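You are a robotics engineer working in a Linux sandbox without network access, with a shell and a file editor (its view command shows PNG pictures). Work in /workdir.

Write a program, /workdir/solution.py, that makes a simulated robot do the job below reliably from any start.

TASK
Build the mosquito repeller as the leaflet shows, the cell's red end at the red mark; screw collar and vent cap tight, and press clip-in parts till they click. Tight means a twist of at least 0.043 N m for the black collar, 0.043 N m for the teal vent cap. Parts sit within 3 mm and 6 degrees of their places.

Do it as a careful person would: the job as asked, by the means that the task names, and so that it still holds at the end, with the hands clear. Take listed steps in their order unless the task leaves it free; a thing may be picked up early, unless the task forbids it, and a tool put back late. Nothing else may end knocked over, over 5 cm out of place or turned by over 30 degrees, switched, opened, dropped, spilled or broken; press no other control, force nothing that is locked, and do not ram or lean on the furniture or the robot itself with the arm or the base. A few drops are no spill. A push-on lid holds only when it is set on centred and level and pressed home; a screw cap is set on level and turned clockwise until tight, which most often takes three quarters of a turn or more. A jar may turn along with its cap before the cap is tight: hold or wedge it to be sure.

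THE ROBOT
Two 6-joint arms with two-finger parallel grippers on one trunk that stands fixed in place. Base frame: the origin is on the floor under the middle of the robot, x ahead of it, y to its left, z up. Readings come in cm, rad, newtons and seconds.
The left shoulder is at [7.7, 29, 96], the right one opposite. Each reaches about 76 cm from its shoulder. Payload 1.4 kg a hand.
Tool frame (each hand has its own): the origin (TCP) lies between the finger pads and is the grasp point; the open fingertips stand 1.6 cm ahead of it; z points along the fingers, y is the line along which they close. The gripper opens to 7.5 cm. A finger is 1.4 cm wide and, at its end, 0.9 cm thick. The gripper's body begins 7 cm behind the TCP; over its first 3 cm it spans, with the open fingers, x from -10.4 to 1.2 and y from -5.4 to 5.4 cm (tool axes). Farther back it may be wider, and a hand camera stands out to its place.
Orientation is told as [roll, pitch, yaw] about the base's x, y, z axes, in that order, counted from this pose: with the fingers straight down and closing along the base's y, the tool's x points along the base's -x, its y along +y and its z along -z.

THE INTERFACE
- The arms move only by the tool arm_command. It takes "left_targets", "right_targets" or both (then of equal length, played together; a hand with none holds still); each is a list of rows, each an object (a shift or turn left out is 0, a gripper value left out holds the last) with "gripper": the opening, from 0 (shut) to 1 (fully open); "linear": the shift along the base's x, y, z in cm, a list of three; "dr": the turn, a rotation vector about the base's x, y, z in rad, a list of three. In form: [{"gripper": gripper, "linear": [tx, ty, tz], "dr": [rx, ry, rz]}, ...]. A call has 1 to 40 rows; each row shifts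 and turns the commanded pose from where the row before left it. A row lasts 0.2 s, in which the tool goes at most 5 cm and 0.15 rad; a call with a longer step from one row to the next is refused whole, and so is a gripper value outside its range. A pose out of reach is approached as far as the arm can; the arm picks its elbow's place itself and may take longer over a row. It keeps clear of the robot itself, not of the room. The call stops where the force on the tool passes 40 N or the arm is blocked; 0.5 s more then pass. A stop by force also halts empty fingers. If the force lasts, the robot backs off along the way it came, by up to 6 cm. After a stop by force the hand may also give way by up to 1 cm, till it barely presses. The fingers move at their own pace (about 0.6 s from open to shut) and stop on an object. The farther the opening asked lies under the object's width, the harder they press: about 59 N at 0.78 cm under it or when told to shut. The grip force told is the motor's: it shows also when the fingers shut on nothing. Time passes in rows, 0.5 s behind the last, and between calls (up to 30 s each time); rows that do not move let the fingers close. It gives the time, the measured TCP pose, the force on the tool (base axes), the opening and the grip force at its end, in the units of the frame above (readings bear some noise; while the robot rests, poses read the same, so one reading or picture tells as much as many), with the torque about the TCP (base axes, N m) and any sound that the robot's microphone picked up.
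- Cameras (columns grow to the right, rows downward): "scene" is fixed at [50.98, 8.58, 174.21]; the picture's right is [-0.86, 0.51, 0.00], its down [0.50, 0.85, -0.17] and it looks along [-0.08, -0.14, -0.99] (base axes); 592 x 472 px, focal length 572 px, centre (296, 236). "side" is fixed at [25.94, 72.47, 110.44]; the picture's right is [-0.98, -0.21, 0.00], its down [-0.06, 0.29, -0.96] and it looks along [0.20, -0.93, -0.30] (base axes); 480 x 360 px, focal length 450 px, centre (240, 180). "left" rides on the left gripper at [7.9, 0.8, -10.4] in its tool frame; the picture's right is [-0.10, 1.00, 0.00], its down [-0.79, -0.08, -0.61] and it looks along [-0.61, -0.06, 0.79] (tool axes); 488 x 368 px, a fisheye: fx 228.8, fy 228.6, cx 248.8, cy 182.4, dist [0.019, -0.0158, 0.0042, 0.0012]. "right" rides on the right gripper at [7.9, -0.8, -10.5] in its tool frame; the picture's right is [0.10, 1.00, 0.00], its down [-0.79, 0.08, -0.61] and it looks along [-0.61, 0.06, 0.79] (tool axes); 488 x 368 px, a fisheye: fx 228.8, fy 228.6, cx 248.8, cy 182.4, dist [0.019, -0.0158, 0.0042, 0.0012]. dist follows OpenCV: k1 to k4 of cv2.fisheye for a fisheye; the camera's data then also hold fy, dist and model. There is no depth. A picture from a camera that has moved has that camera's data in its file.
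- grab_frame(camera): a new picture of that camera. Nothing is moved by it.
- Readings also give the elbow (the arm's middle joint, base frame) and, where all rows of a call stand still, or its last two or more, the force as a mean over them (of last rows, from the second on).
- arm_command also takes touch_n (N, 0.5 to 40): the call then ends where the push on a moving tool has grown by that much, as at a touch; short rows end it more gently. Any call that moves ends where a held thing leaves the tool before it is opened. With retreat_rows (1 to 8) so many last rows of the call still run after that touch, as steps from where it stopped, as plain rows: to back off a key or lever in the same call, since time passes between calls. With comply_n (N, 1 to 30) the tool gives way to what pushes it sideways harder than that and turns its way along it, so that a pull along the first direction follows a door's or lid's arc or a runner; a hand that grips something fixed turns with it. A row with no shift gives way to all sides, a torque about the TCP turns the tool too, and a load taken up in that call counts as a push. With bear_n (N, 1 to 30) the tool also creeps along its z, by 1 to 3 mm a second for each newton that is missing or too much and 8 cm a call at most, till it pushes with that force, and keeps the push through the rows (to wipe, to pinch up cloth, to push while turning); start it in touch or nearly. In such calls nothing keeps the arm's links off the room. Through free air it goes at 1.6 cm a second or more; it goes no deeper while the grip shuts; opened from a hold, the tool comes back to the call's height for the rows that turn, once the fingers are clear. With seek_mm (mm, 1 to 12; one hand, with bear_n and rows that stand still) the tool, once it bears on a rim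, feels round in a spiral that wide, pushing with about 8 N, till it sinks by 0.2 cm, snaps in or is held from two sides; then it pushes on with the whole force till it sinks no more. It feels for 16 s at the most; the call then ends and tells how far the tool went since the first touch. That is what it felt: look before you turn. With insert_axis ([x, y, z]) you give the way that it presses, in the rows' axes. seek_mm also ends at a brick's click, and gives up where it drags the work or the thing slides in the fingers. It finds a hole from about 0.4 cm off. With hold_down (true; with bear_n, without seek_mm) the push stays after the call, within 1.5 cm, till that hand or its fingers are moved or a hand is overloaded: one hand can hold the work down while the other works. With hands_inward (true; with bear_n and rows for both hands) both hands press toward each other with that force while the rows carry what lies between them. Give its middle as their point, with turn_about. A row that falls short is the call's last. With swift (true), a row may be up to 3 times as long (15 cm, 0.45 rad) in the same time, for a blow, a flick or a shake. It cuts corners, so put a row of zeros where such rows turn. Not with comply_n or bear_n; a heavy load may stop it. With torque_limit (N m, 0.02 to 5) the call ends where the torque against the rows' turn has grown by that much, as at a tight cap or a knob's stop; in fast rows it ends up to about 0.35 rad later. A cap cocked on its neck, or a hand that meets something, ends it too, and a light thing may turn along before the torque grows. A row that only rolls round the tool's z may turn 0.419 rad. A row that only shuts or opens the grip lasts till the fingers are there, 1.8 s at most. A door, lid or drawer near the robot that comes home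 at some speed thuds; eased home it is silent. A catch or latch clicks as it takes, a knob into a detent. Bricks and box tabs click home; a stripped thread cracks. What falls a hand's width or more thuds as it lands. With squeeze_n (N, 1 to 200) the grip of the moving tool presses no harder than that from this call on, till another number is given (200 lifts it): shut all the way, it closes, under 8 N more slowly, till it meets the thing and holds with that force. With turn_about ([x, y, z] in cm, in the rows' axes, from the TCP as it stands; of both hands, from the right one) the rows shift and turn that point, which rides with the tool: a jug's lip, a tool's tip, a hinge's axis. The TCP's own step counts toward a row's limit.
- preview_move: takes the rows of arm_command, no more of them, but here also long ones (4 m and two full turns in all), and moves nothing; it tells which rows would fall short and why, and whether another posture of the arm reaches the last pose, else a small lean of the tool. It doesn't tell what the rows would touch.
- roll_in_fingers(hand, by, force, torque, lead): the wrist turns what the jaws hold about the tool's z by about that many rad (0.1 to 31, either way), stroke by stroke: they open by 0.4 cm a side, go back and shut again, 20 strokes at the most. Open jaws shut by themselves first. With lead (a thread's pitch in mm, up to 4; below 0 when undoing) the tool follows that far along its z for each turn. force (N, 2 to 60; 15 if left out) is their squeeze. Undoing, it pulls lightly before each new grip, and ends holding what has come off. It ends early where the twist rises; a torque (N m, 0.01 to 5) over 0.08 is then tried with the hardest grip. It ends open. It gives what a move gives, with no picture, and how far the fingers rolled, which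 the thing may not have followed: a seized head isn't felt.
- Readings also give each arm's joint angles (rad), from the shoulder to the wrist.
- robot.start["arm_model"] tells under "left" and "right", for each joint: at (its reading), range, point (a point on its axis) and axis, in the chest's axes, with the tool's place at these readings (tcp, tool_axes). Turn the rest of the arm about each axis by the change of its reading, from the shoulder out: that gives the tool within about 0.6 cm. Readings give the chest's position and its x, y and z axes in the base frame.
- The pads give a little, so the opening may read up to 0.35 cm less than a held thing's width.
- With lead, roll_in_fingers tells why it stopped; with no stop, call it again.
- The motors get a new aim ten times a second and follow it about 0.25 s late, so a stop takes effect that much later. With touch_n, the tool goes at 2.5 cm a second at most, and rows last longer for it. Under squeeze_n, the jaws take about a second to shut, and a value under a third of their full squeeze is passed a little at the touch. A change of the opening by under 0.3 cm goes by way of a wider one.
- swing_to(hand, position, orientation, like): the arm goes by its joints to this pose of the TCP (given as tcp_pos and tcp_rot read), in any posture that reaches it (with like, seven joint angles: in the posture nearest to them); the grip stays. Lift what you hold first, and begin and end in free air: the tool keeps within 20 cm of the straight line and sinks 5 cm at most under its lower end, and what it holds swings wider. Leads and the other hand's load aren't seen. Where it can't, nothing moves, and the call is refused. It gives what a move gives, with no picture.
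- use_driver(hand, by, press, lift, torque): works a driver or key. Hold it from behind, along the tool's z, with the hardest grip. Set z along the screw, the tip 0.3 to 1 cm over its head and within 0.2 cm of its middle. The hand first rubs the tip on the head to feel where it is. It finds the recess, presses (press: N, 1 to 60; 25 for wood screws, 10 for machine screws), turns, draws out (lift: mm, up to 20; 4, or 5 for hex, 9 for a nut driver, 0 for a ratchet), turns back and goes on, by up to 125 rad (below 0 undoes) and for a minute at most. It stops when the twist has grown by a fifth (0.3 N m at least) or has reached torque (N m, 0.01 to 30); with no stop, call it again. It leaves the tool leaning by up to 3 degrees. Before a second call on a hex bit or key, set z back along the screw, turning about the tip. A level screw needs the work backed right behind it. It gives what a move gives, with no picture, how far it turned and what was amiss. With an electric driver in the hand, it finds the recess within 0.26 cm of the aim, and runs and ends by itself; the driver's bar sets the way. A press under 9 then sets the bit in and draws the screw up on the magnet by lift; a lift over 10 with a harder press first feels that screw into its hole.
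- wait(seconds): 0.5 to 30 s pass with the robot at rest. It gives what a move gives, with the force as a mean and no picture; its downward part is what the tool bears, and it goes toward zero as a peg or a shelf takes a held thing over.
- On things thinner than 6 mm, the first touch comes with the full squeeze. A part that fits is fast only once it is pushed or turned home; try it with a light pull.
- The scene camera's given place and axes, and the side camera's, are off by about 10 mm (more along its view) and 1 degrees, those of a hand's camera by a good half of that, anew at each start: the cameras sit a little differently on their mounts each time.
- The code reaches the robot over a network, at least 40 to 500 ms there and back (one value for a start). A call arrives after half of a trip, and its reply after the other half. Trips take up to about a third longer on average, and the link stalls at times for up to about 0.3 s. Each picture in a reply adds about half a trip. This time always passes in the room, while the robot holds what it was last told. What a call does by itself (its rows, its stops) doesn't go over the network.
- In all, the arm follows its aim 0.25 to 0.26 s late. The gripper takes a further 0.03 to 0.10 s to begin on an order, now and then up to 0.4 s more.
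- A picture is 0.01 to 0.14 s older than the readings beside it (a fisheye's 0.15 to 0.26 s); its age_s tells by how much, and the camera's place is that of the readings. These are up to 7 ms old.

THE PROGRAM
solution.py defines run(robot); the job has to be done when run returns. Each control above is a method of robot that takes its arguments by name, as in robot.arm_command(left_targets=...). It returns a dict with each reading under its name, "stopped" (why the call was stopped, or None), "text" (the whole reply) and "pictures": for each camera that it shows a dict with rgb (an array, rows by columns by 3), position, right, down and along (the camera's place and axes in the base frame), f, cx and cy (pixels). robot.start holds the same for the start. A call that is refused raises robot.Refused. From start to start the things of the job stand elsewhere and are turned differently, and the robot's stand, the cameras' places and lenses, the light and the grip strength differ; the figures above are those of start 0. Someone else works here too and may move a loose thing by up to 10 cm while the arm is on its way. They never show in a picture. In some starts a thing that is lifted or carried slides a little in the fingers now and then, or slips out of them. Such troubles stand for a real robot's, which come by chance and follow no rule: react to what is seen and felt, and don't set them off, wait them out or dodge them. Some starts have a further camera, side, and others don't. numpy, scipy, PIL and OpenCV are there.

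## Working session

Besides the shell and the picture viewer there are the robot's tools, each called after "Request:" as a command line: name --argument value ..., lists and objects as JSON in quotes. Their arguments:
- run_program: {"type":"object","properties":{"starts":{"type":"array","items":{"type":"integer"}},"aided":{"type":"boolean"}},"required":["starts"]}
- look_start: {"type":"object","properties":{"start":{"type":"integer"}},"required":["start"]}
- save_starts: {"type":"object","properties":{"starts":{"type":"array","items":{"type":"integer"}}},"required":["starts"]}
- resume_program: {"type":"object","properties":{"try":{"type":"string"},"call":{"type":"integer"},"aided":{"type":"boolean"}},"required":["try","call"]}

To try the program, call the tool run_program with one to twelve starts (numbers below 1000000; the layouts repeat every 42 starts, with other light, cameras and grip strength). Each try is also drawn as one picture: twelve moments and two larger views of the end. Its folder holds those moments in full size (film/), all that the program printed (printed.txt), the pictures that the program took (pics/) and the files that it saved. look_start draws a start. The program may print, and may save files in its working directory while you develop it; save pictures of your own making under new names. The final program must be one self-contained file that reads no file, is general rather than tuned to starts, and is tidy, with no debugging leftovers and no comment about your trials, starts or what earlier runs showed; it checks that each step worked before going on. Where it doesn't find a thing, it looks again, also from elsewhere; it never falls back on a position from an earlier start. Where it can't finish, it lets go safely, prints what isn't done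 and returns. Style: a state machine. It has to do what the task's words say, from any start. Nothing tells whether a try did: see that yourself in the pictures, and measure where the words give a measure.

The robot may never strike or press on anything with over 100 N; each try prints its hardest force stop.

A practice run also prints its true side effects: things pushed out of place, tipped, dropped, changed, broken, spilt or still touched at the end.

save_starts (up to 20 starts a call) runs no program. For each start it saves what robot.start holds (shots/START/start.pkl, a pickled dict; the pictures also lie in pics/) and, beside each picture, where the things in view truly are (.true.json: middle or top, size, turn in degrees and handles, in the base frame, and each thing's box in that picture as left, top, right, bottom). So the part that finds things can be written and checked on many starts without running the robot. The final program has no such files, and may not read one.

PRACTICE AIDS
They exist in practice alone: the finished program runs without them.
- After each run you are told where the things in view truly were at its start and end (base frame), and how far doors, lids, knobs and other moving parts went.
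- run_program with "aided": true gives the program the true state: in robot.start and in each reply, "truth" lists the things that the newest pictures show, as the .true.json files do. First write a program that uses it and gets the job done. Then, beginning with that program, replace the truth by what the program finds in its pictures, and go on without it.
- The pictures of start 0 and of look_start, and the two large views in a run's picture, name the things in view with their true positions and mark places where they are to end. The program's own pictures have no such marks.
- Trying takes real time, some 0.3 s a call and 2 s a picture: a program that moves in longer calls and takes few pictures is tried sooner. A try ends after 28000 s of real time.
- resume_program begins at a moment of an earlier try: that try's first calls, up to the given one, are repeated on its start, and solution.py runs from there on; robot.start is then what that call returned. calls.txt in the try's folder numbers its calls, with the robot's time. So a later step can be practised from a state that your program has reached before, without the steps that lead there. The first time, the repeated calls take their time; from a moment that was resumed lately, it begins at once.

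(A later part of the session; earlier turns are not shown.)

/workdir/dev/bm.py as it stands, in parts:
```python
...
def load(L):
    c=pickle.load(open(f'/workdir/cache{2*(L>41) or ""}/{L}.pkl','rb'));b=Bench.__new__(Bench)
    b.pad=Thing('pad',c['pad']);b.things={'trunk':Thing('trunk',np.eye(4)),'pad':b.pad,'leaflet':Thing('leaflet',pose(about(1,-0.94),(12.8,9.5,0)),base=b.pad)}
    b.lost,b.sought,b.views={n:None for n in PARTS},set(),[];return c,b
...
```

```bash
cd /workdir; cat src/f_hand.py; cat src/j_bench.py
```

```text
# ---------------------------------------------------------------- a hand with its camera

FINGER_OUTLINE = np.array([(-5.638, 0.261, -4.361), (-1.791, 0.013, 0.064), (-0.542, 0.036, 1.6), (0.547, 0.036, 1.6),
                           (0.547, 0.312, 1.6), (0.634, 0.744, -1.195), (0.749, 2.163, -4.886), (0.769, 2.31, -5.54)])
FINGER_OUTWARD = [-EY, -EY, EZ - EY, EZ, EY, EY, EY]
BODY_ROW = 262
CLEAR_FINGERS = 75      # edge points that match if both fingers stand out
DETOURS = ((-1, 0, 0.5), (-1, 0.5, 0.5), (-1, 1, 0), (0, -1, 1), (1, -1.6, 0.6))    # shoulder, elbow, wrist: up or outwards
ROUGH, FINE = (12, 9, 7, 5, 4, 3, 2, 2), (6, 4, 3, 2, 2)


def finger_outlines(opening):
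    return [((FINGER_OUTLINE + [0, opening / 2, 0]) * [1, side, 1], np.array([1, side, 1])) for side in (-1, 1)]


def pad_evidence(view, cameras, margin):
    """How well the pad's rim, bluer inside than out, fits these camera poses (in the pad's frame)."""
    blue = np.log((view.image[..., 2] + 5) / (view.image[..., 0] + 5))
    rim = np.array([(s, t)[::k] for s in (-1, 1) for t in np.linspace(-0.92, 0.92, 12) for k in (-1, 1)])
    outward = np.trunc(rim)
    facing = ((cameras[:, None, :2, 3] - rim * PAD_HALF) * outward).sum(2) > 0
    uv = []
    for d, z in ((-margin, PAD_TOP), (margin, np.where(facing, 0, PAD_TOP)[..., None])):
        X = np.c_[rim * PAD_HALF + d * outward, [0] * len(rim)] + z * EZ
        uv.append(view.pixels((X - cameras[:, None, :3, 3]) @ cameras[:, :3, :3]))
    contrast = np.clip(view.sample(uv[0], blue) - view.sample(uv[1], blue) - 0.3, -0.3, 0.6)
    return (contrast * view.shows(uv[0]) * view.shows(uv[1])).sum(1)


def likely_cameras(view, pad):
    """Camera poses from which the pad looks as it does, by a search that narrows step by step."""
    rng, root = np.random.default_rng(0), np.linalg.cholesky(view.cov)
    best = np.zeros((1, 6))
    for scale, margin in ((1.3, 1.6), (0.6, 1.1), (0.35, 0.7), (0.2, 0.45), (0.1, 0.3), (0.05, 0.25)):
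        tries = np.vstack([best, best[rng.integers(len(best), size=2000)] + scale * rng.normal(size=(2000, 6))])
        d = tries @ root.T
        cameras = pose(Rotation.from_rotvec(d[:, 3:]).as_matrix() @ view.T[:3, :3], view.eye + d[:, :3])
        order = np.argsort(0.05 * (tries ** 2).sum(1) - pad_evidence(view, inverse(pad.T) @ cameras, margin))
        best = tries[order[:30]]
    return cameras[order[:30:6]]


def table_grid(low, high, step):
    x, y = np.meshgrid(*(np.arange(a, b + 1e-6, step) for a, b in zip(low, high)), indexing="ij")
    return np.stack([x, y, TABLE + 0 * x], -1)


class Hand(Arm):
    """An arm that knows where its camera is and finds its way over the table."""

    def __init__(self, robot, name, sounds):
        super().__init__(robot, name, sounds)
        self.held, self.taken, self.touch, self.knocked = None, None, None, False
        self.span, self.opening = 0.0, self.OPEN
        self.white, self.whites = np.ones(3), []
        picture = robot.start["pictures"][name]
        self.mount = self.told_mount = inverse(self.chain.forward(self.u)) @ View(picture).T
        self.mount_matches = []
        self.fit_mount(picture)

    def fit_mount(self, picture):
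        """Finds the camera's true place on the hand from the outline of the fingers. The best match so far counts."""
        shape = Shape(BLACK, 0.25)
        for outline, mirror in finger_outlines(self.width):
            for a, b, outward in zip(outline, outline[1:], FINGER_OUTWARD):
                facing = unit(self.mount[:3, 3] - a)
                shape.line(a, b, facing, facing, outward * mirror, DARK)
        fingers, told, fits = Thing("fingers", np.eye(4), shape=shape), View(picture, self.told_mount), []
        told.free[BODY_ROW:] = 0
        for shift in product((-0.7, 0, 0.7), repeat=3):
            view = told.moved(shifted(told.T, shift), spread(*[0.6] * 3, *[0.005] * 3))
            fits.append((adjust([view], [fingers], [view], [], ROUGH)["fingers"][0], view.T))
        matched, mount = max(fits, key=lambda fit: fit[0])
        if matched > max(self.mount_matches, default=0):
            self.mount = mount
        self.mount_matches.append(matched)

    def view_of(self, picture):
        view = View(picture, self.mount)
        for outline, _ in finger_outlines(self.width):
            polygon = np.rint(view.project(outline)).astype(np.int32)
            polygon = np.vstack([polygon, [(polygon[-1, 0], 368), (polygon[0, 0], 368)]])
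            cv2.polylines(cv2.fillPoly(view.free, [polygon], 0), [polygon], True, 0, 5)
        view.free[BODY_ROW:, 60:-60] = 0
        view.T, view.white = self.tool @ self.mount, self.white
        view.sensitivity = self.cal.sensitivity(self.u, view.eye - self.cal.x[15:18])
        view.cov = view.sensitivity @ self.cal.P @ view.sensitivity.T + spread(*[0.01] * 3, *[0.0005] * 3)
        return view

    def snap(self):
        """A view taken with the arm at rest."""
        self.read(self.robot.wait(seconds=0.5))
        picture = self.robot.grab_frame(camera=self.name)["pictures"][self.name]
        if not self.held and len(self.mount_matches) < (3 if max(self.mount_matches) > CLEAR_FINGERS else 8):
            self.fit_mount(picture)
        return self.view_of(picture)

    def locate(self, view, landmarks, scene):
        """Fits the view to the pad and other landmarks; False if they don't look as expected."""
        expected = view.T

        def fit(start):
            guess = view.moved(expected)
            return *sum(adjust([guess], landmarks, [guess], scene, FINE, [start]).values()), guess

        searched = nudged(expected, -best_nudge(view, landmarks, scene, view.eye, view.cov + spread(*[0.15] * 3, 0, 0, 0)))
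        fits = [fit(expected), fit(searched)]
        if all(matched < 0.45 * seen for matched, seen, _ in fits) or np.trace(view.cov[3:, 3:]) > 0.02 ** 2:
            fits += map(fit, likely_cameras(view, landmarks[0]))
        matched, seen, best = max(fits, key=lambda f: f[0] - 0.3 * f[1])
        change = gap(best.T, expected)
        if matched < max(12, 0.35 * seen) or change @ np.linalg.solve(view.cov, change) > 60:
            return False
        view.T = best.T
        return True

    def take(self, name, T):
        """Notes a part between the fingers, at pose T in the tool frame."""
        self.held, self.taken, self.touch, self.knocked, self.span = Thing(name, T), T, None, False, self.width

    @property
    def emptied(self):
        return self.width < 0.75 * self.span - 0.1

    def check_grip(self, view, scene):
        """Fits the held part to a view, in the tool frame.

        A small part's size is a poor cue to its distance; a point at which it has touched something is a good one.
        """
        if self.emptied:
            raise Trouble(f"the {PARTS[self.held.name].title} has slipped out of the fingers")
        name, radius, own = self.held.name, self.held.shape.radius, view.moved(self.mount)
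        scene = [Thing(thing.name, inverse(self.tool) @ thing.T) for thing in scene if thing.base or thing.name == "foot"]

        def fit(start, touch=None, search=False):
            anchor, depth = (EZ, min(0.12, 0.05 * radius ** 2)) if touch is None else (touch, 0.01)
            ray, pivot = unit(anchor - own.eye), lever(start[:3, 3] - anchor)
            cov = spread(0.01, 0.04, 0.01, 0.002, 0.06 if radius < 1.5 or self.knocked else 0.012, 0.002)
            cov[3:, 3:] += np.outer(start[:3, 2], start[:3, 2]) * (0.06 if name == "ring" else 0) ** 2
            for direction, sigma in ((cross(ray, EY), 0.1 + 0.04 * radius * search), (ray, depth)):
                cov[:3, :3] += sigma ** 2 * np.outer(direction, direction)
            guess = Thing(name, start, pivot @ cov @ pivot.T)
            starts = [nudged(start, best_nudge(own, [guess], scene, start[:3, 3], guess.cov))] if search else []
            adjust([own], [guess], [guess], scene, FINE[search:], starts)
            guess.rating = rating(guess, [own], scene)
            return guess

        plain, searched = (fit(self.taken, self.touch, search) for search in (False, True))
        self.held = searched if searched.rating > plain.rating + 0.05 else plain
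        if self.held.rating < SURE:
            swings = (0, -QUARTER, QUARTER, np.pi) if radius < 3 and self.held.rating < 0.5 else (0,)
            slid = max((fit(self.slid_pose(own, swing)) for swing in swings), key=lambda guess: guess.rating)
            if slid.rating > max(self.held.rating + 0.2, FOUND):
                self.held, self.taken, self.touch = slid, slid.T, None

    def slid_pose(self, own, swing):
        """The held part's pose if it has slid down between the fingers, or swung in them by about this much."""
        down, search = unit(-self.tool[2, :3] * [1, 0, 1]), Search(self.held.name, [own], [])
        middle, R = apply(self.taken, self.held.shape.middle), about(1, swing)
        start = pose(R, middle - R @ middle) @ self.taken

        def poses(p):
            R = about(1, p[:, 2])
            return pose(R, EZ - R @ EZ + np.outer(p[:, 0], down) + np.outer(p[:, 1], cross(down, EY))) @ start

        sigma = np.array([0.25 * self.held.shape.radius, 0.04, 0.2])
        return search.climb(poses, np.zeros((12, 3)), sigma, [(12, 25, 1), (6, 25, 1), (3, 25, 1), (2, 25, 1)])[0][1]

    def touched(self, point, rise):
        """A touch has shown that a point of the held part stands this much higher than it seemed to the camera."""
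        ray = point - self.mount[:3, 3]
        shift = ray * rise / (self.tool[2, :3] @ ray)
        self.taken = self.held.T = shifted(self.held.T, shift)
        self.touch = point + shift

    @property
    def load_points(self):
        if not self.held:
            return ()
        shape = self.held.shape
        axis = np.outer([shape.corners[:, 2].min(), shape.corners[:, 2].max()], EZ)
        return apply(self.held.T, np.vstack([shape.corners, axis, shape.skin[::1 + len(shape.skin) // 150, :3]]))

    def line_to(self, T, start=None, step=1.5):
        """Joint waypoints along a straight line."""
        start = self.tool if start is None else start
        d = gap(T, start)
        n = int(max(norm(d[:3]) / step, norm(d[3:]) / 0.08)) + 1
        return [self.cal.joints_for(nudged(start, d * k / n)) for k in range(1, n + 1)]

    def clear_above(self, T, relief, opening):
        """The lowest pose straight above T from which the hand can travel."""
        poses = shifted(np.tile(T, (29, 1, 1)), np.outer(np.arange(29) / 2, EZ))
        poses = poses[:max(1, np.argmin(np.r_[self.cal.solve(poses)[1] > 0.01, False]))]
        return poses[np.argmax(np.r_[relief.wide_room(poses[:-1], opening, self.load_points) > 1.2, True])]

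    def slide(self, T, step=1.0, **options):
        if self.cal.solve(T)[1] < -0.25:
            raise Trouble(f"the {self.name} hand can't reach there")
        self.follow(self.line_to(T, step=step), **options)

    def travel(self, T, relief, opening=None):
        """Goes up, over everything on the way, and straight down to T."""
        opening = self.opening if opening is None else opening
        widest = self.width if self.held else max(opening, self.width)
        leave, arrive = self.clear_above(self.tool, relief, self.width), self.clear_above(T, relief, widest)
        a, b = self.cal.joints_for(leave), self.cal.joints_for(arrive)
        least = min(1.0, *relief.wide_room(np.array([leave, arrive]), widest, self.load_points)) - 0.3
        s, ways = np.linspace(0, 1, 61)[:, None], []
        share, (error_a, error_b) = np.clip(s * 1.4 - 0.2, 0, 1), (self.cal.terms(u) @ self.cal.x for u in (a, b))
        for size, detour in product(np.arange(0, 0.7, 0.06), DETOURS):
            arch = np.minimum(1, 5 * np.minimum(s, 1 - s)) * size * np.array([0, *detour, 0, 0])
            path = np.clip(a + (b - a) * share + arch, self.chain.low, self.chain.high)
            tools = shifted(self.chain.forward(path + error_a + (error_b - error_a) * share), self.cal.x[15:18])
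            ways.append((relief.wide_room(tools, widest, self.load_points).min(), path))
            if ways[-1][0] > least:
                break
        room, path = max(ways, key=lambda way: way[0])
        if room < min(least, 0) - 0.5:
            raise Trouble(f"there is no free way for the {self.name} hand")
        length = np.r_[0, np.cumsum(np.abs(np.diff(path, axis=0) / [0.08, 0.08, 0.1, 0.1, 0.1, 0.13]).max(1) + 1e-6)]
        marks = length[-1] * (1 - (1 - np.linspace(0, 1, int(1.3 * length[-1]) + 2)[1:]) ** 1.3)
        path = np.array([np.interp(marks, length, column) for column in path.T]).T
        if norm(gap(leave, self.tool)) > 0.1:
            self.slide(leave, 1.5)
        self.opening = opening
        descent = self.line_to(T, arrive, 1.0) if norm(gap(T, arrive)) > 0.1 else []
        if not self.held and least < 0.5 and abs(opening - self.width) > 0.3 and len(path) > 2:
            self.follow(path[:len(path) // 3])
            path = path[len(path) // 3:]
        self.follow([*path, *[b] * bool(descent), *descent], None if self.held else opening)

    def vantage(self, point, distance, relief, bearing=0.0, slant=0.45):
        """A tool pose from which the camera sees the point well, from about this side."""
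        away = point - self.chain.base
        bearings, slants, distances = (g.ravel() for g in np.meshgrid(
            np.arange(-1.6, 1.61, 0.2), np.arange(-0.65, 1.2, 0.1), distance * np.array([1, 1.15, 1.35, 1.6, 2])))
        turn = about(2, np.arctan2(away[1], away[0]) + bearings)
        ahead = np.arctan2(-self.mount[0, 2], self.mount[2, 2])
        R = turn @ about(1, ahead - slants - 0.3) @ DOWN
        eye = point - distances[:, None] * (turn @ about(1, -slants) @ -EZ)
        T = pose(R, eye - R @ self.mount[:3, 3])
        cost = np.abs(bearings - bearing) + 2 * np.abs(slants - slant) + 3 * (distances / distance - 1) + 2 * (slants < 0.1)
        for shares, top in ((np.linspace(0.2, 0.4, 4), relief.exact), (np.linspace(0.45, 1, 12), relief.coarse)):
            sight = point + (eye - point)[:, None] * shares[:, None]
            cost += 5 * (relief.height(sight, top) > sight[..., 2]).any(1)
        cost += 100 * ((self.cal.solve(T)[1] < 0.06) | (relief.wide_room(T, self.OPEN, self.load_points) < 1.3))
        return T[cost.argmin()], cost.min()

    def park(self, relief):
        u = np.array([0.55 * np.sign(self.chain.base[1]), 0.15, 0.15, -0.3, 0, 0])
        if np.abs(u - self.u).max() > 0.1:
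            self.travel(self.cal.true_pose(u), relief)

    def open_to(self, opening):
        self.held, self.opening = None, min(opening, self.OPEN)
        self.grip(self.opening)


# ---------------------------------------------------------------- what is where

LYING_STILL = spread(0.15, 0.15, 0.005, 0.001, 0.001, 0.03)
SNUG = spread(0.02, 0.02, 0.005, 0.001, 0.001, 0.03)
SURVEY = {"right": [((-2, -8), 0), ((-1, -20), -0.6), ((-2, -2), 0.5), ((1, -16), 0.4)],
          "left": [((-2, 8), 0), ((-3, 26), 0.3), ((-2, 2), -0.4), ((1, 22), -0.7)]}
SIDES = (((-0.6, 0.45), (0.6, 0.7)), ((1.3, 0.45), (-1.3, 0.8)), ((0, 0.9), (0, 0.2)))      # bearing and slant of views


class Bench:
    """The things on the table, as the hands' cameras have seen them. The pad fixes the frame."""

    def __init__(self, robot):
        self.sounds = []
        self.hands = [Hand(robot, name, self.sounds) for name in ("left", "right")]
        self.things, self.lost, self.views = {"trunk": Thing("trunk", np.eye(4))}, {}, []
        views = [hand.view_of(robot.start["pictures"][hand.name]) for hand in self.hands]
        self.place_pad(views + [View(robot.start["pictures"]["scene"])])
        self.lost, self.sought = {name: None for name in PARTS}, set()

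    def place_pad(self, views):
        grid = table_grid((25, -35), (65, 20), 1)
        maps = [pad_evidence(view, shifted(np.tile(view.T, (grid.size // 3, 1, 1)), -grid.reshape(-1, 3)), 1.6) for view in views]
        total = sum(cv2.dilate(m.reshape(grid.shape[:2]), np.ones((5, 5))) for m in maps)
        self.pad = self.things["pad"] = Thing("pad", pose(t=grid.reshape(-1, 3)[cv2.GaussianBlur(total, (0, 0), 1.5).argmax()]))
        self.things["leaflet"] = Thing("leaflet", pose(about(1, -0.94), (LEAFLET_X, 9.5, 0)), base=self.pad)

    @property
    def scene(self):
        return list(self.things.values())

    def relief(self, *without):
        """The heights to keep above; where a lost part may be, that is its own height."""
        things, blanket = [thing for thing in self.scene if thing.name not in without], 0
        for name, place in self.lost.items():
            height = np.ptp(SHAPES[name].corners[:, 2]) + PAD_TOP
            if place is None:
                blanket = max(blanket, min(height, 9))
            else:
                radius = SHAPES[name].radius + 2 if name in self.sought else 13
                things.append(Thing("area", pose(t=(*place[:2], TABLE)), shape=Shape(WOOD, 9).drum(radius, 0, height)))
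        return Relief(things, blanket)

    def use(self, hand):
        """Gets the other hand out of the way."""
        for other in self.hands:
            if other is not hand:
                other.park(self.relief())

    def place(self, found):
        """Notes where a part is; what is fitted to it goes along."""
        self.lost.pop(found.name, None)
        self.sought.discard(found.name)
        for thing in self.scene:
            if thing.base and thing.base.name == found.name:
                thing.base = found
        self.things[found.name] = found

    def lose(self, name):
        self.lost[name] = self.things.pop(name).middle

    def look(self, hand, name=None):
        """Takes a picture and fits the camera, the held part and the things in view to it.

        Returns the view; the named part gets a rating of how well it was seen.
        """
        view = hand.snap()
        view.beside_pad = view.without([self.pad], 15).free
        if hand.held:
            hand.check_grip(view, self.scene)
            view = view.without([Thing(hand.held.name, view.T @ inverse(hand.mount) @ hand.held.T)], 5)
        expected, prior, scene = view.T, view.cov, self.scene
        near = [thing for thing in scene if thing.name in PARTS and norm(thing.middle - view.eye) < 32
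                and view.shows(view.project(apply(thing.T, thing.shape.corners))).mean() > 0.2]
        located = hand.locate(view, [self.pad, *near], scene)
        if name in self.things:
            target = self.things[name].base or self.things[name]
            target.cov = target.cov + spread(0.3, 0.3, 0, 0, 0, 0.05) * (0.01 if target.snug else 1)
            group = [thing for thing in scene if target in (thing, thing.base)]
            start = nudged(target.T, best_nudge(view, group, scene, target.T[:3, 3], target.cov))
            adjust([view], group, [target], scene, FINE[1:], [start])
        if located:
            loose = [thing for thing in scene if thing.name in PARTS and not thing.base and any(thing in (t, t.base) for t in near)]
            for thing in loose:
                thing.cov = SNUG if thing.snug else LYING_STILL if thing.level else thing.cov + spread(*[0.1] * 3, *[0.02] * 3)
            start, view.T = view.T, expected
            adjust([view], [self.pad, *near], [view, *loose], scene, (3, 2, 2), [start])
            hand.cal.learn(view.sensitivity, prior, gap(view.T, expected), view.cov + spread(*[0.02] * 3, *[0.001] * 3))
            self.things["trunk"].T = pose(t=hand.cal.x[15:18] * [1, 1, 0])
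            self.views = [*self.views[-11:], view]
            self.balance(hand, view)
        if name in self.things:
            self.things[name].rating = rating(self.things[name], [view], scene)
        return view

    def measure(self, name, views):
        """A fitted part as the views show it, and how far its highest end stands above its place."""
        home, scene = self.things[name], self.scene
        pivot = lever(home.T[:3, 3] - home.middle)
        cov = pivot @ spread(0.04, 0.04, 0.3, 0.05, 0.05, 0.01) @ pivot.T
        fits = [Thing(name, home.T, cov) for _ in range(2)]
        for seen, step in zip(fits, (np.zeros(6), best_nudge(views[-1], [home], scene, home.T[:3, 3], cov))):
            adjust(views, [seen], [seen], scene, FINE[2:], [nudged(home.T, step)])
            seen.rating = rating(seen, views, scene)
        best = fits[1] if fits[1].rating > fits[0].rating + 0.15 else fits[0]
        ends = np.outer(home.shape.corners[:, 2], EZ)
        return best, (apply(best.T, ends) - apply(home.T, ends))[:, 2].max()

    def check_around(self, view, point, needed=None):
        """Gives up the places of loose parts near a point that the view does not confirm."""
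        strays = {needed} if needed and self.things[needed].rating < FOUND and not self.things[needed].base else set()
        for thing in self.scene if view in self.views else ():
            if thing.name in PARTS and not thing.base and norm(thing.middle[:2] - point[:2]) < 20:
                shown = view.skin(thing, self.scene)[2].sum()
                if shown > max(40, 0.4 * view.skin(thing, [], masked=False)[2].sum()) and rating(thing, [view], self.scene) < 0.1:
                    strays.add(thing.name)
        for name in strays:
            self.lose(name)
        if strays:
            self.views = [view]
            raise Trouble("no longer in its place: " + ", ".join(PARTS[name].title for name in strays))

    def balance(self, hand, view):
        """Takes the pad's colour as the camera's grey."""
        uv = view.skin(self.pad, self.scene)[0]
        if len(uv) > 300 and len(hand.whites) < 6:
            hand.whites.append(np.median(view.sample(uv), 0))
            hand.white[:], view.beside_pad = np.median(hand.whites, 0), view.without([self.pad], 15).free
            for old in self.views:
                old.maps.pop("colours", None)

    def look_at(self, hand, point, distance, name=None, **where):
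        relief = self.relief()
        T, cost = hand.vantage(point, distance, relief, **where)
        if cost < 100:
            self.use(hand)
            hand.travel(T, relief)
            self.look(hand, name)

    def nearest_hand(self, point):
        return min(self.hands, key=lambda hand: norm(point - hand.chain.base) + 15 * bool(hand.held))

    def search(self, name, grid):
        """Looks for a part in the recent views and keeps it if it is found."""
        found, known, foot = [], self.things.get(name), self.things.get("foot")
        for platform in (self.pad, foot) if self.views else ():
            if platform is self.pad or foot and name != "foot" and over(foot, grid, -1).any() and not (found and found[0].rating > SURE):
                found = sorted(found + Search(name, self.views, self.scene, platform).run(grid, known), key=lambda thing: -thing.rating)
        if found and found[0].rating > FOUND:
            rivals = [thing.rating for thing in found if name != "wick" and thing.T[:3, 2] @ found[0].T[:3, 2] < 0.95]
            found[0].lead = found[0].rating - max(rivals, default=0)
            self.place(found[0])
        elif name in self.things:
            self.lose(name)
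        elif found and (found[0].rating > 0.15 or self.lost[name] is None):
            self.lost[name] = found[0].middle
        return found[0] if found else None

    def survey(self, turn=0.0):
        """Looks over the whole table and searches it for the parts that are lost."""
        self.views, centre, doubtful = [], self.pad.T[:3, 3], "foot" in self.lost
        for hand in reversed(self.hands):
            for offset, bearing in SURVEY[hand.name]:
                self.look_at(hand, centre + [*offset, 0], 33, bearing=bearing + turn)
        for name in [name for name in PARTS if name in self.lost]:
            self.search(name, table_grid(centre[:2] - [16, 34], centre[:2] + [13, 42], 0.4))
        if doubtful and "foot" in self.things and self.things["foot"].rating < SURE:
            self.inspect("foot", self.things["foot"].middle, 4, 25, turn)

    def look_around(self, point, distance, turn=0.0, name=None, sides=SIDES[0]):
        """Looks at a place from two sides."""
        hand = self.nearest_hand(point)
        for bearing, slant in sides:
            self.look_at(hand, point, distance, name, bearing=bearing + wrap(turn, 1.5), slant=slant)

    def inspect(self, name, point, reach, distance, turn=0.0):
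        """Searches a place for a part with fresh views, and goes closer and further round while its pose is in doubt."""
        self.views = []
        for sides in SIDES:
            self.look_around(point, distance, turn, sides=sides)
            found = self.search(name, table_grid(point[:2] - reach, point[:2] + reach, 0.3))
            if not found or found.rating < 0.1 or found.rating > SURE and found.lead > 0.2:
                break
            point, reach, distance = found.middle, 2, 14 + found.shape.radius

    def find_lost(self, turn, needed):
        """Looks for lost parts around where they were, and for those that are needed now all over the table."""
        for name, place in list(self.lost.items()):
            if place is not None and (name in needed or name not in self.sought):
                self.inspect(name, place, 13, 27, turn)
                if name in self.lost:
                    self.sought.add(name)
        if set(needed) & set(self.lost):
            self.survey(wrap(turn + 0.3, 1.2))
```

```bash
cd /workdir; sed -n '/^class Arm/,$p' src/b_arm.py
```

```text
class Arm:
    """Moves one arm in joint space, leading each joint by its friction."""

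    OPEN = 7.5
    LEVER = np.array([40, 35, 35, 24, 17, 6.0])
    FRICTION = np.array([6.4, 2.7, 14.5, 11.7, 11, 10.8]) / 1000
    FRICTION_PER_REACH = np.array([0, 0.52, 0, 0, 0, 0]) / 1000
    SAG = np.array([0, -3, -3, 0, 0, 0]) / 1000
    PULSES = (0.5, 1, 0.4, 1, 0.4, 1, 0.3, 0)
    STIFFNESS = np.array([80, 80, 80, 10, 10, 10.0])
    SHOULDER = np.eye(6)[1]

    def __init__(self, robot, name, sounds):
        self.robot, self.name, self.sounds = robot, name, sounds
        self.chain = Chain(robot.start["arm_model"][name], np.array(robot.start["chest position"]))
        self.cal = Calibration(self.chain)
        self.trim, self.u = np.zeros((2, 6)), None
        self.read(robot.start)
        self.aim = self.u.copy()
        self.commanded = self.chain.forward(self.aim)

    def read(self, reply):
        self.reading = list(reply[self.name + "_joint angles"])
        u = self.chain.joints(self.reading)
        told = pose(Rotation.from_euler("xyz", reply[self.name + "_tcp_rot"]).as_matrix() @ DOWN, reply[self.name + "_tcp_pos"])
        weights = np.repeat([0.08, 1.3], 3)
        J = weights[:, None] * self.chain.jacobian(u)
        u += np.linalg.solve(J.T @ J + np.eye(6), J.T @ (weights * gap(told, self.chain.forward(u))))
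        if self.u is not None:
            self.cal.follow(u - self.u)
        self.u, self.width = u, reply[self.name + "_gripper_width"]
        self.twist = reply[self.name + "_ft_torque"][2]
        for line in reply["text"].splitlines():
            if line.startswith("heard:"):
                self.sounds += line[6:].replace(",", " ").split()

    @property
    def tool(self):
        return self.cal.true_pose(self.u)

    def send(self, aims, opening=None, **options):
        """Runs one row for each joint aim, adding rows wherever a step would be too long."""
        rows, last = [], self.commanded
        for aim in aims:
            aim = np.clip(aim, self.chain.low - [0, 0, 0.2, 0, 0, 0] + 0.005, self.chain.high - 0.005)
            d = gap(self.chain.forward(aim), last)
            n = int(max(norm(d[:3]) / 4.9, norm(d[3:]) / 0.147)) + 1
            rows += [d / n] * n
            last, self.aim = nudged(last, d), aim
        while rows:
            batch, rows = rows[:40], rows[40:]
            targets = [{"linear": d[:3].tolist(), "dr": d[3:].tolist()} for d in batch]
            if opening is not None:
                targets[0]["gripper"] = float(np.clip(opening / self.OPEN, 0, 1))
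            reply = self.robot.arm_command(**{self.name + "_targets": targets}, **options)
            self.read(reply)
            if reply["stopped"] or "out of reach" in reply["text"]:
                self.resync()
                raise Stopped(f"the {self.name} arm did not get through: {reply['stopped'] or 'out of reach'}")
        self.commanded = last

    def resync(self):
        """A stop shifts the commanded pose; this sets it to where the arm stands."""
        self.aim = self.u.copy()
        self.commanded = T = self.chain.forward(self.aim)
        try:
            self.read(self.robot.swing_to(hand=self.name, position=T[:3, 3].tolist(), like=self.reading,
                                          orientation=Rotation.from_matrix(T[:3, :3] @ DOWN).as_euler("xyz").tolist()))
        except self.robot.Refused:
            pass

    def led(self, u, heading):
        """The aim at which the joints slide to u (heading 1 or -1) or rest there (0)."""
        points = self.chain.frames(u)[1]
        friction = self.FRICTION + self.FRICTION_PER_REACH * norm((points[4] - points[1])[:2])
        return u + self.SAG + self.trim.mean(0) + heading * (friction + (self.trim[1] - self.trim[0]) / 2)

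    def heading(self, step):
        return np.sign(step) * (np.abs(step) * self.LEVER > 0.012)

    def adapt(self, goal, heading):
        """A joint that fell short or went too far gets more or less lead the next time."""
        change = 0.2 * np.clip(goal - self.u, -0.006, 0.006)
        self.trim = np.clip(self.trim + change * np.array([heading < 0, heading > 0]), -0.004, 0.004)

    def follow(self, path, opening=None, free=True, ease=True, **options):
        """Passes through joint waypoints, one to a row; at the last it eases off or keeps up its pull."""
        headings = self.heading(np.diff([self.u, *path], axis=0))
        aims = [self.led(u, heading) for u, heading in zip(path, headings)]
        moved = np.abs(path[-1] - self.u) > 0.01
        self.send([*aims, aims[-1], *[aims[-1], self.led(path[-1], 0.3 * headings[-1])] * ease], opening, **options)
        self.adapt(path[-1], headings[-1] * moved * free)

    def nudge(self, step, free=True):
        """A small true step. Short pulses beyond the friction move a joint more evenly than a steady pull.

        An arm that creeps sideways unbidden shows that the commanded pose has shifted.
        """
        side = np.clip(self.cal.side + step / (self.cal.PLAY + 0.001), -1, 1)
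        step = step + 0.7 * (side - self.cal.side) * self.cal.x[6:12]
        heading = self.heading(step)
        goal = self.u + step * np.abs(heading)
        self.send([self.led(goal, share * heading) + 0.002 * share * heading for share in self.PULSES])
        self.adapt(goal, heading * free)
        if free and not heading[0] and abs(self.u[0] - goal[0]) > 0.004:
            self.trim[:, 0] = 0
            self.resync()

    def slopes(self, point):
        """How a point of the tool moves, and the tool turns, with each joint."""
        return self.chain.jacobian(self.u, apply(self.chain.forward(self.u), point))

    def settle(self, T, point, within, tilt, above=(-0.08, 0.08), free=True):
        """Servoes a point of the tool to a range of heights above its place in pose T, from where a dip leads there.

        The shoulder and the wrist do this alone unless the tool would end up askew. Returns how far the point went.
        """
        start, fine, wanted = apply(self.tool, point), [1, 3, 4, 5], [0, 1, 2, 5]
        for _ in range(5):
            J = self.slopes(point)
            miss = np.r_[apply(T, point) - apply(self.tool, point), gap(T, self.tool)[3:]]
            step, rise = np.zeros(6), self.SHOULDER / J[2, 1]
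            step[fine] = np.linalg.solve(J[np.ix_(wanted, fine)], miss[wanted])
            height, aside = -step[1] * J[2, 1], norm(J[:2, 3:] @ step[3:])
            if free and norm((miss - J @ step)[3:]) > tilt:
                step = np.linalg.solve(J, miss) + above[1] * rise if height > above[1] - 0.2 else (above[1] - height) * rise
            elif not above[0] < height < above[1]:
                step += np.mean(above) * rise
            elif aside > within or abs(step[5]) > 0.7 * tilt:
                step[1] = 0
            else:
                break
            self.nudge(step, free and height > above[0] - 0.1)
        return norm((apply(self.tool, point) - start)[:2])

    def dip(self, depth, point):
        """Sinks by the shoulder alone: on a slant, but along a line that friction can't bend."""
        step = -depth / self.slopes(point)[2, 1] * self.SHOULDER
        self.send([self.led(self.u + share * step, self.heading(step)) for share in (0.2, 0.4, 0.6, 0.8, 1, 1)])

    def push(self, force, point):
        """Bears down with a point of the tool (N)."""
        J = self.slopes(point)
        aim = self.led(self.u, self.heading(np.linalg.solve(J, -np.eye(6)[2])) * [0, 1, 1, 0, 0, 0])
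        aim -= J[2] * force / 100 / self.STIFFNESS
        self.send([self.aim + share * (aim - self.aim) for share in (0.25, 0.5, 0.75, 1, 1, 1)])

    def rub(self, point):
        """Slides a point of the tool to and fro under a light load, with a pull that adapts to the friction. True if it sinks in."""
        start, pull, joints = apply(self.tool, point), 0.6, [1, 3, 4]
        for k in range(8):
            here, J, step = apply(self.tool, point), self.slopes(point)[:3], np.zeros(6)
            way = (start - here + (0.15 + 0.02 * k) * about(2, 2.6 * k)[:, 0]) * [1, 1, 0]
            step[joints] = np.linalg.solve(J[:, joints], way - 0.1 * EZ)
            aim = self.led(self.u + step, self.heading(step)) + (pull * unit(way) - 1.5 * EZ) @ J / 100 / self.STIFFNESS
            self.send([self.aim + share * (aim - self.aim) for share in (0.5, 0.8, 1, 1)])
            there = apply(self.tool, point)
            if there[2] < start[2] - 0.2:
                return True
            pull = np.clip(pull + 1.5 * (norm(way) - (there - here) @ unit(way)), 0, 2.5)
        return False

    def relax(self):
        self.send([self.led(self.u, 0)] * 2)

    def grip(self, opening, **options):
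        self.send([self.aim], opening, **options)
```

```bash
cd /workdir; python3 - <<'E'
import json,glob,os,numpy as np
calls=[l.split() for l in open('runs/050_start1001/calls.txt')]
pics=sorted((int(os.path.basename(f).split('_')[0]),f) for f in glob.glob('runs/050_start1001/pics/*.json') if not os.path.basename(f).startswith('000'))
g=0;last=0;line=[]
for c in calls:
    t=float(c[1]);k=c[3]
    if k=='grab_frame':
        n,f=pics[g];g+=1
        if 890<=n<=1117:
            j=json.load(open(f));p=np.array(j['position']);a=np.array(j['along']);d=np.array(j['down'])
            z=0.79*a-0.61*d; x=-0.61*a-0.79*d
            tip=p+(-4.43)*x+18.23*z+0.8*np.array(j['right'])
            print(' '.join(line).ljust(60),n,'tip',np.round(tip,2),'r',round(np.hypot(tip[0]-7.7,tip[1]+29),2),'pitch',round(np.arcsin(a[2]),3))
        line=[]
    elif k!='wait': line.append('%s%.1f'%('' if k=='arm_command' else k,t-last))
    last=t
E
grep -h -A3 "^.*sink" runs/04[69]*/log.txt | head -40
```

```text
2.2 4.0                                                      890 tip [ 48.42 -21.87  77.51] r 41.34 pitch -0.534
2.9 2.8                                                      894 tip [ 50.64 -21.76  76.97] r 43.55 pitch -0.412
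2.3                                                          897 tip [ 50.46 -21.8   75.26] r 43.36 pitch -0.413
2.9 2.2 2.1 2.2 2.2 1.5 2.0 1.8 4.8                          908 tip [39.91 13.55 85.59] r 53.37 pitch -0.377
2.5                                                          911 tip [39.91 13.38 84.73] r 53.23 pitch -0.373
3.4 2.1 2.2 2.2 2.1 1.8 1.0                                  920 tip [40.45 13.34 84.89] r 53.53 pitch -0.367
2.5 1.7 1.7 1.5 1.7 1.0                                      928 tip [40.23 13.79 84.99] r 53.75 pitch -0.392
2.3                                                          931 tip [39.81 13.23 84.94] r 53.05 pitch -0.397
3.0 2.2 2.2 2.3 2.1 1.8 1.0                                  941 tip [39.57 13.33 84.23] r 52.98 pitch -0.414
2.4 1.3 1.4 1.4 1.4 1.3 1.4 1.4 2.2 2.2 2.1 2.2 2.2 1.9 0.9  958 tip [40.32 14.08 85.34] r 54.03 pitch -0.393
2.9                                                          961 tip [39.66 13.32 84.54] r 53.04 pitch -0.418
3.2 2.1 2.4 2.2 2.2 1.7 1.0                                  970 tip [39.79 13.4  84.02] r 53.17 pitch -0.423
2.2 1.8 1.0                                                  975 tip [40.52 13.92 84.63] r 54.03 pitch -0.41
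2.3                                                          978 tip [39.64 13.41 84.75] r 53.09 pitch -0.423
3.4 2.1 2.2 2.2 2.1 1.8 1.0                                  987 tip [39.79 13.17 84.93] r 52.99 pitch -0.422
2.5 1.7 1.0                                                  993 tip [40.32 13.64 84.66] r 53.68 pitch -0.418
3.0                                                          996 tip [39.5  13.   85.48] r 52.68 pitch -0.422
3.4 2.2 2.2 2.1 2.2 1.8 1.0                                  1005 tip [40.   13.45 85.6 ] r 53.34 pitch -0.419
2.4 1.7 1.7 1.6 1.8 1.0                                      1013 tip [40.   13.58 85.1 ] r 53.44 pitch -0.418
2.4                                                          1016 tip [39.55 13.14 85.59] r 52.83 pitch -0.422
2.9 2.2 2.2 2.1 2.2                                          1023 tip [39.22 12.63 85.34] r 52.22 pitch -0.417
3.2 2.2 2.2 2.2 2.1 2.1 1.8 0.9                              1033 tip [40.08 13.69 84.99] r 53.58 pitch -0.423
2.3                                                          1036 tip [39.48 13.13 85.65] r 52.77 pitch -0.418
3.3 2.1 2.4 2.2 2.4 1.7 1.1                                  1045 tip [39.81 13.27 85.27] r 53.08 pitch -0.422
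2.9 2.2 2.2 2.2 2.2 1.6 1.5 1.6 1.8 1.2                      1058 tip [39.96 13.51 85.7 ] r 53.36 pitch -0.418
2.5                                                          1061 tip [39.38 12.91 86.02] r 52.54 pitch -0.437
3.3 2.2 2.2 2.2 2.1                                          1068 tip [38.92 12.37 86.04] r 51.83 pitch -0.436
3.5 2.2 2.1 2.2 2.2                                          1075 tip [39.26 12.64 85.99] r 52.25 pitch -0.457
3.4 2.2 2.1 2.2 2.2 1.8 0.9                                  1084 tip [39.9  13.31 85.62] r 53.17 pitch -0.447
2.9                                                          1087 tip [39.18 12.8  85.93] r 52.33 pitch -0.447
2.9 2.2 2.2 2.2 2.2                                          1094 tip [39.02 12.24 85.68] r 51.79 pitch -0.433
3.5 2.1 2.2 2.2 2.2 1.7 1.8 0.9                              1104 tip [39.46 12.86 84.62] r 52.55 pitch -0.461
4.7 1.8 1.0                                                  1110 tip [40.59 14.53 84.47] r 54.56 pitch -0.351
1.9 1.0 1.5 6.5 4.8                                          1117 tip [40.04 12.94 79.47] r 52.96 pitch -0.788
```

```bash
cd /workdir; python3 - <<'E'
import json,glob,os,numpy as np
for s in range(1000,1010):
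    calls=[l.split() for l in open(f'runs/050_start{s}/calls.txt')]
    pics=sorted((int(os.path.basename(f).split('_')[0]),os.path.basename(f).split('_')[1][0]) for f in glob.glob(f'runs/050_start{s}/pics/*.json') if not os.path.basename(f).startswith('000'))
    g=0;last=0;line=[];out=''
    for c in calls:
        t=float(c[1]);k=c[3]
        if k=='grab_frame':
            n,h=pics[g];g+=1
            if len(line)>=3: out+=f'{h}{len(line)} '
            line=[]
        elif k=='swing_to': out+='SW '
        elif k!='wait': line.append(t-last)
        last=t
    print(s,len(calls),calls[-1][1],out)
E
cd dev; grep -c . ../runs/046*/log.txt | head -3; grep -n "sink" ../runs/046_start9*/log.txt | head -5; sed -n 1,30p sm.py
```

```text
1000 1234 2540.2 l8 r7 r6 l5 l4 r5 r7 l3 l4 l5 l7 r10 r3 r9 l4 r7 r8 l9 l4 r8 l4 l5 l3 r7 l8 l6 l10 l4 l4 l7 r10 l6 l3 l7 l7 SW l49 l8 l3 l3 l5 l8 l5 l4 l4 l9 l8 l7 l5 l12 l13 l8 l9 l3 l11 l3 l10 l7 l18 l16 l14 l15 l20 l14 l18 l14 l20 l18 l14 l20 l9 l3 l3 l5 l7 l16 l11 l8 l5 SW SW l31 l10 
1001 1212 2319.9 r5 l8 l8 l3 l4 r5 r7 r5 r7 l7 l3 l3 l7 l5 r9 r6 r5 r8 r13 r8 r16 r13 r8 r3 r5 r7 r3 r5 r5 r7 r3 r10 r7 r3 r4 r10 r7 r3 r6 r7 r3 r4 r6 r5 r7 r3 r3 r6 l8 l6 r8 r7 r10 l6 l5 l4 l4 l5 l4 r7 r8 r6 r4 l8 l4 l15 l12 SW SW l41 r9 r7 r6 r7 r15 r7 r3 r7 r3 r7 r6 r5 r8 r7 r10 r5 r5 r7 r5 r8 r3 l5 r3 l3 l3 l3 l3 l3 l3 l3 l3 l3 l3 
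1002 681 1588.6 r5 r6 l4 l4 l4 r7 l7 l4 l3 r7 r8 r7 l6 l6 l6 l8 l4 r8 l6 l4 l4 l5 l7 r7 l8 l4 l9 SW SW l54 r8 r3 r5 r3 r3 l5 l4 l3 l3 r10 l7 l5 r8 l4 l3 SW SW l34 l9 
1003 840 1754.6 l10 r8 l7 l6 l8 l3 l4 r5 l7 l6 r10 r6 r7 l8 l3 r7 l3 l9 l5 l7 r9 r7 r8 l8 l8 l5 l3 l4 l7 l4 r9 r8 l8 l5 l3 l3 SW l44 r9 r6 r10 r3 l5 l4 l5 l7 l5 l7 r7 r8 r7 l8 l6 l8 l8 l3 SW l31 l9 
1004 804 1730.0 l11 r5 l8 l8 l7 l4 r8 l9 l8 l5 r8 r8 l7 l8 l4 l3 l3 l7 l8 l8 l4 r8 r8 l7 l9 l3 l7 l3 l5 l5 l5 r7 r8 l8 l5 l3 l3 SW l51 l8 l7 l3 l3 l4 r3 l4 l3 l3 r7 l6 l3 l5 l4 l10 l8 l7 l4 SW SW l29 l8 
1005 839 1762.6 r6 r8 l7 l4 l11 l3 l4 r5 r7 l8 r9 r6 l4 r8 r6 l6 l6 r8 l8 l6 l3 l4 l8 l4 l4 r7 r7 l8 l8 l5 l7 SW l41 r5 r7 r12 r7 r10 r9 r12 r6 r6 r3 l5 r6 r6 l8 l4 l3 r10 l3 l8 l4 l7 r9 l8 l5 SW SW l31 l11 
1006 986 2140.7 l11 r8 r7 l6 l5 l4 l4 l15 l4 r4 r9 r6 l4 r9 r7 r8 l6 l4 l3 l3 l12 l4 r10 l8 l3 r7 r6 l8 l6 l7 l3 l4 l8 l4 l3 l13 l4 l6 r10 r4 r6 r4 l7 l5 l3 l3 l3 SW l44 r9 r11 l8 l6 l8 l3 l4 r3 r5 SW r7 l8 l5 l3 l3 r8 l8 l4 l6 l6 l7 l7 SW SW SW l31 l8 
1007 519 1189.5 r5 l7 l3 r4 r4 r4 r4 r4 r4 r4 r4 r4 r4 
1008 864 1800.1 r8 l8 l5 l4 l8 l13 l3 l4 r6 l7 r4 l8 l3 r8 r6 r6 l8 l8 l9 l6 l8 l8 l3 l5 l3 l4 r11 r3 r8 r7 l5 l5 l6 l3 l5 l8 r8 r5 r7 l7 l4 SW l37 l3 l9 l5 l5 l3 l3 l4 l8 l7 l8 l5 l7 l3 l3 r7 SW l8 l5 r10 l8 l7 SW l33 l9 
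1009 880 1790.9 r6 r6 l5 l3 l5 l4 r4 r7 l8 r9 r4 r7 l7 l6 l3 l10 l4 l6 l8 l3 l6 l5 l7 l3 l4 l6 l5 l3 l10 l3 l14 l3 l4 r10 l8 l6 SW SW l43 r9 r4 r4 r3 l6 r3 r6 r6 l9 l4 l5 l3 r8 l8 l4 l8 l3 l16 l3 l17 l3 l4 l9 l10 l4 l4 SW SW l33 l10 
../runs/046_start884/log.txt:59
../runs/046_start885/log.txt:104
../runs/046_start887/log.txt:52
"""one line a part: sm.py RUNNO [starts]"""
import sys,glob,re
r=sys.argv[1]
for d in sorted(glob.glob(f'/workdir/runs/{r}_start*'),key=lambda d:int(d.split('start')[-1])):
    s=d.split('start')[-1]
    if sys.argv[2:] and s not in sys.argv[2:]: continue
    out=[];cur=None;toks=[]
    def flush():
        t=[]
        for x in toks:
            if t and t[-1][0]==x: t[-1][1]+=1
            else: t.append([x,1])
        line=' '.join(x+(f'*{n}' if n>1 else '') for x,n in t)
        line=re.sub(r'(?:P C(?:\*\d)? ){3,}',lambda m:f'(P C)*{m.group(0).count("P")} ',line)
        if line: out.append(line)
        toks.clear()
    for l in open(d+'/log.txt'):
        w=l.split()
        if not w: continue
        if w[0]=='PICK':
            if w[2]!=cur: flush();cur=w[2];toks.append(f'{cur}{w[1]}:')
            toks.append(w[3][0]+{'final':'F','stop':'s','free':'free'}[w[4]]+(w[5][5:] if int(w[5][5:])>25 else ''))
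        elif w[0] in('CAUGHT','PRESS','RELEASE','SCREW','PRESS_HOME','PUT_ASIDE','SLIDE_FOOT','GRIP_AGAIN'): toks.append({'CAUGHT':'C','PRESS':'P','RELEASE':'R','PRESS_HOME':'H','PUT_ASIDE':'aside'}.get(w[0],w[0].lower()))
        elif w[0] in('SURVEY','RECOVER','twists','seen') : pass
        elif w[0]=='rub': toks[-1]+=('~' if w[1]=='0' else '^')
        elif w[0]=='FINISH': toks.append('FINISH'+w[1])
        elif w[0]=='search': toks.append('?'+w[1])
        elif 'NOLOC' in l: toks.append('noloc')
        elif w[0]=='!!':
            toks.append('+'+l.split('heard:')[1].strip().replace(' ','') if 'heard:' in l else '!'+' '.join(w[1:6]))
```

```bash
cd /workdir/dev; export OMP_NUM_THREADS=1; sed -n 1,60p smoke.py; sed -n 1,200p stub_full.py | head -120; ls ../runs/046_start884 | head -30
```

```text
"""runs states from a checkpoint on an ideal fake robot with a frozen picture: smoke.py RUN ckN state[,state..] [name]"""
import sys,os;sys.path.insert(0,'/workdir/dev')
from devrun import *
import devrun as D
class Ideal:
    Refused=KeyboardInterrupt
    def __init__(s,pic): s.pic=pic;s.start={};s.say=''
    def rep(s):
        r={'stopped':None,'text':s.say,'clock':0}
        for h in s.hands:
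            T=s.T[h.name];u=h.chain.solve(T)[0];rd=np.zeros(7);rd[Chain.REAL]=u*h.chain.sign+Chain.ZERO
            r.update({h.name+'_joint angles':rd,h.name+'_tcp_pos':T[:3,3],h.name+'_tcp_rot':Rotation.from_matrix(T[:3,:3]@DOWN).as_euler('xyz'),h.name+'_gripper_width':s.w[h.name],h.name+'_ft_torque':[0,0,.2]})
        return r
    def arm_command(s,**a):
        for h in s.hands:
            for row in a.get(h.name+'_targets',[]):
                s.T[h.name]=nudged(s.T[h.name],np.r_[row['linear'],row['dr']])
                if 'gripper' in row: s.w[h.name]=row['gripper']*7.5 or s.job.leg.width-.05
        return s.rep()
    def wait(s,**a): return s.rep()
    swing_to=wait
    def grab_frame(s,camera): return {**s.rep(),'pictures':{camera:s.pic}}
def load(run,n):
    os.makedirs('/tmp/smoke',exist_ok=True);os.chdir('/tmp/smoke');d=f'/workdir/runs/{run}/'
    k=max(f for f in glob.glob(d+'K*.pkl') if int(f[-8:-4])<=n);D.ROB=None;pic=unpack(Up(open(k,'rb')).load()[3])
    r=Ideal(pic);job,state=begin(r,d+f'ck{n:04d}.pkl');D.LOG=sys.stdout;r.job=job;r.hands=job.bench.hands
    r.T={h.name:h.commanded for h in r.hands};r.w={h.name:h.width for h in r.hands};return job,state,r
if __name__=='__main__':
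    for st in sys.argv[3].split(','):
        job,state,r=load(sys.argv[1],int(sys.argv[2]))
        if len(sys.argv)>4: exec(sys.argv[4])
        n=[0]
        def until(j,s): n[0]+=1;return n[0]>int(os.environ.get('N',4))
        drive(job,getattr(job,st),until)
import sys
sys.path.insert(0,'/workdir/dev')
import devrun as D
from devrun import *
D.QUIET=True;D.LIMIT=2750
def run(robot):
    lib.MOST_TROUBLES=6
    job,state=begin(robot);drive(job,state,skip=True)
K0004.pkl
K0007.pkl
K0010.pkl
K0013.pkl
K0017.pkl
K0020.pkl
K0023.pkl
K0026.pkl
K0030.pkl
K0034.pkl
K0037.pkl
K0040.pkl
K0050.pkl
K0060.pkl
K0063.pkl
K0067.pkl
K0070.pkl
K0080.pkl
K0083.pkl
K0089.pkl
K0094.pkl
K0098.pkl
K0104.pkl
K0107.pkl
K0111.pkl
K0114.pkl
K0117.pkl
K0120.pkl
K0128.pkl
K0137.pkl
```

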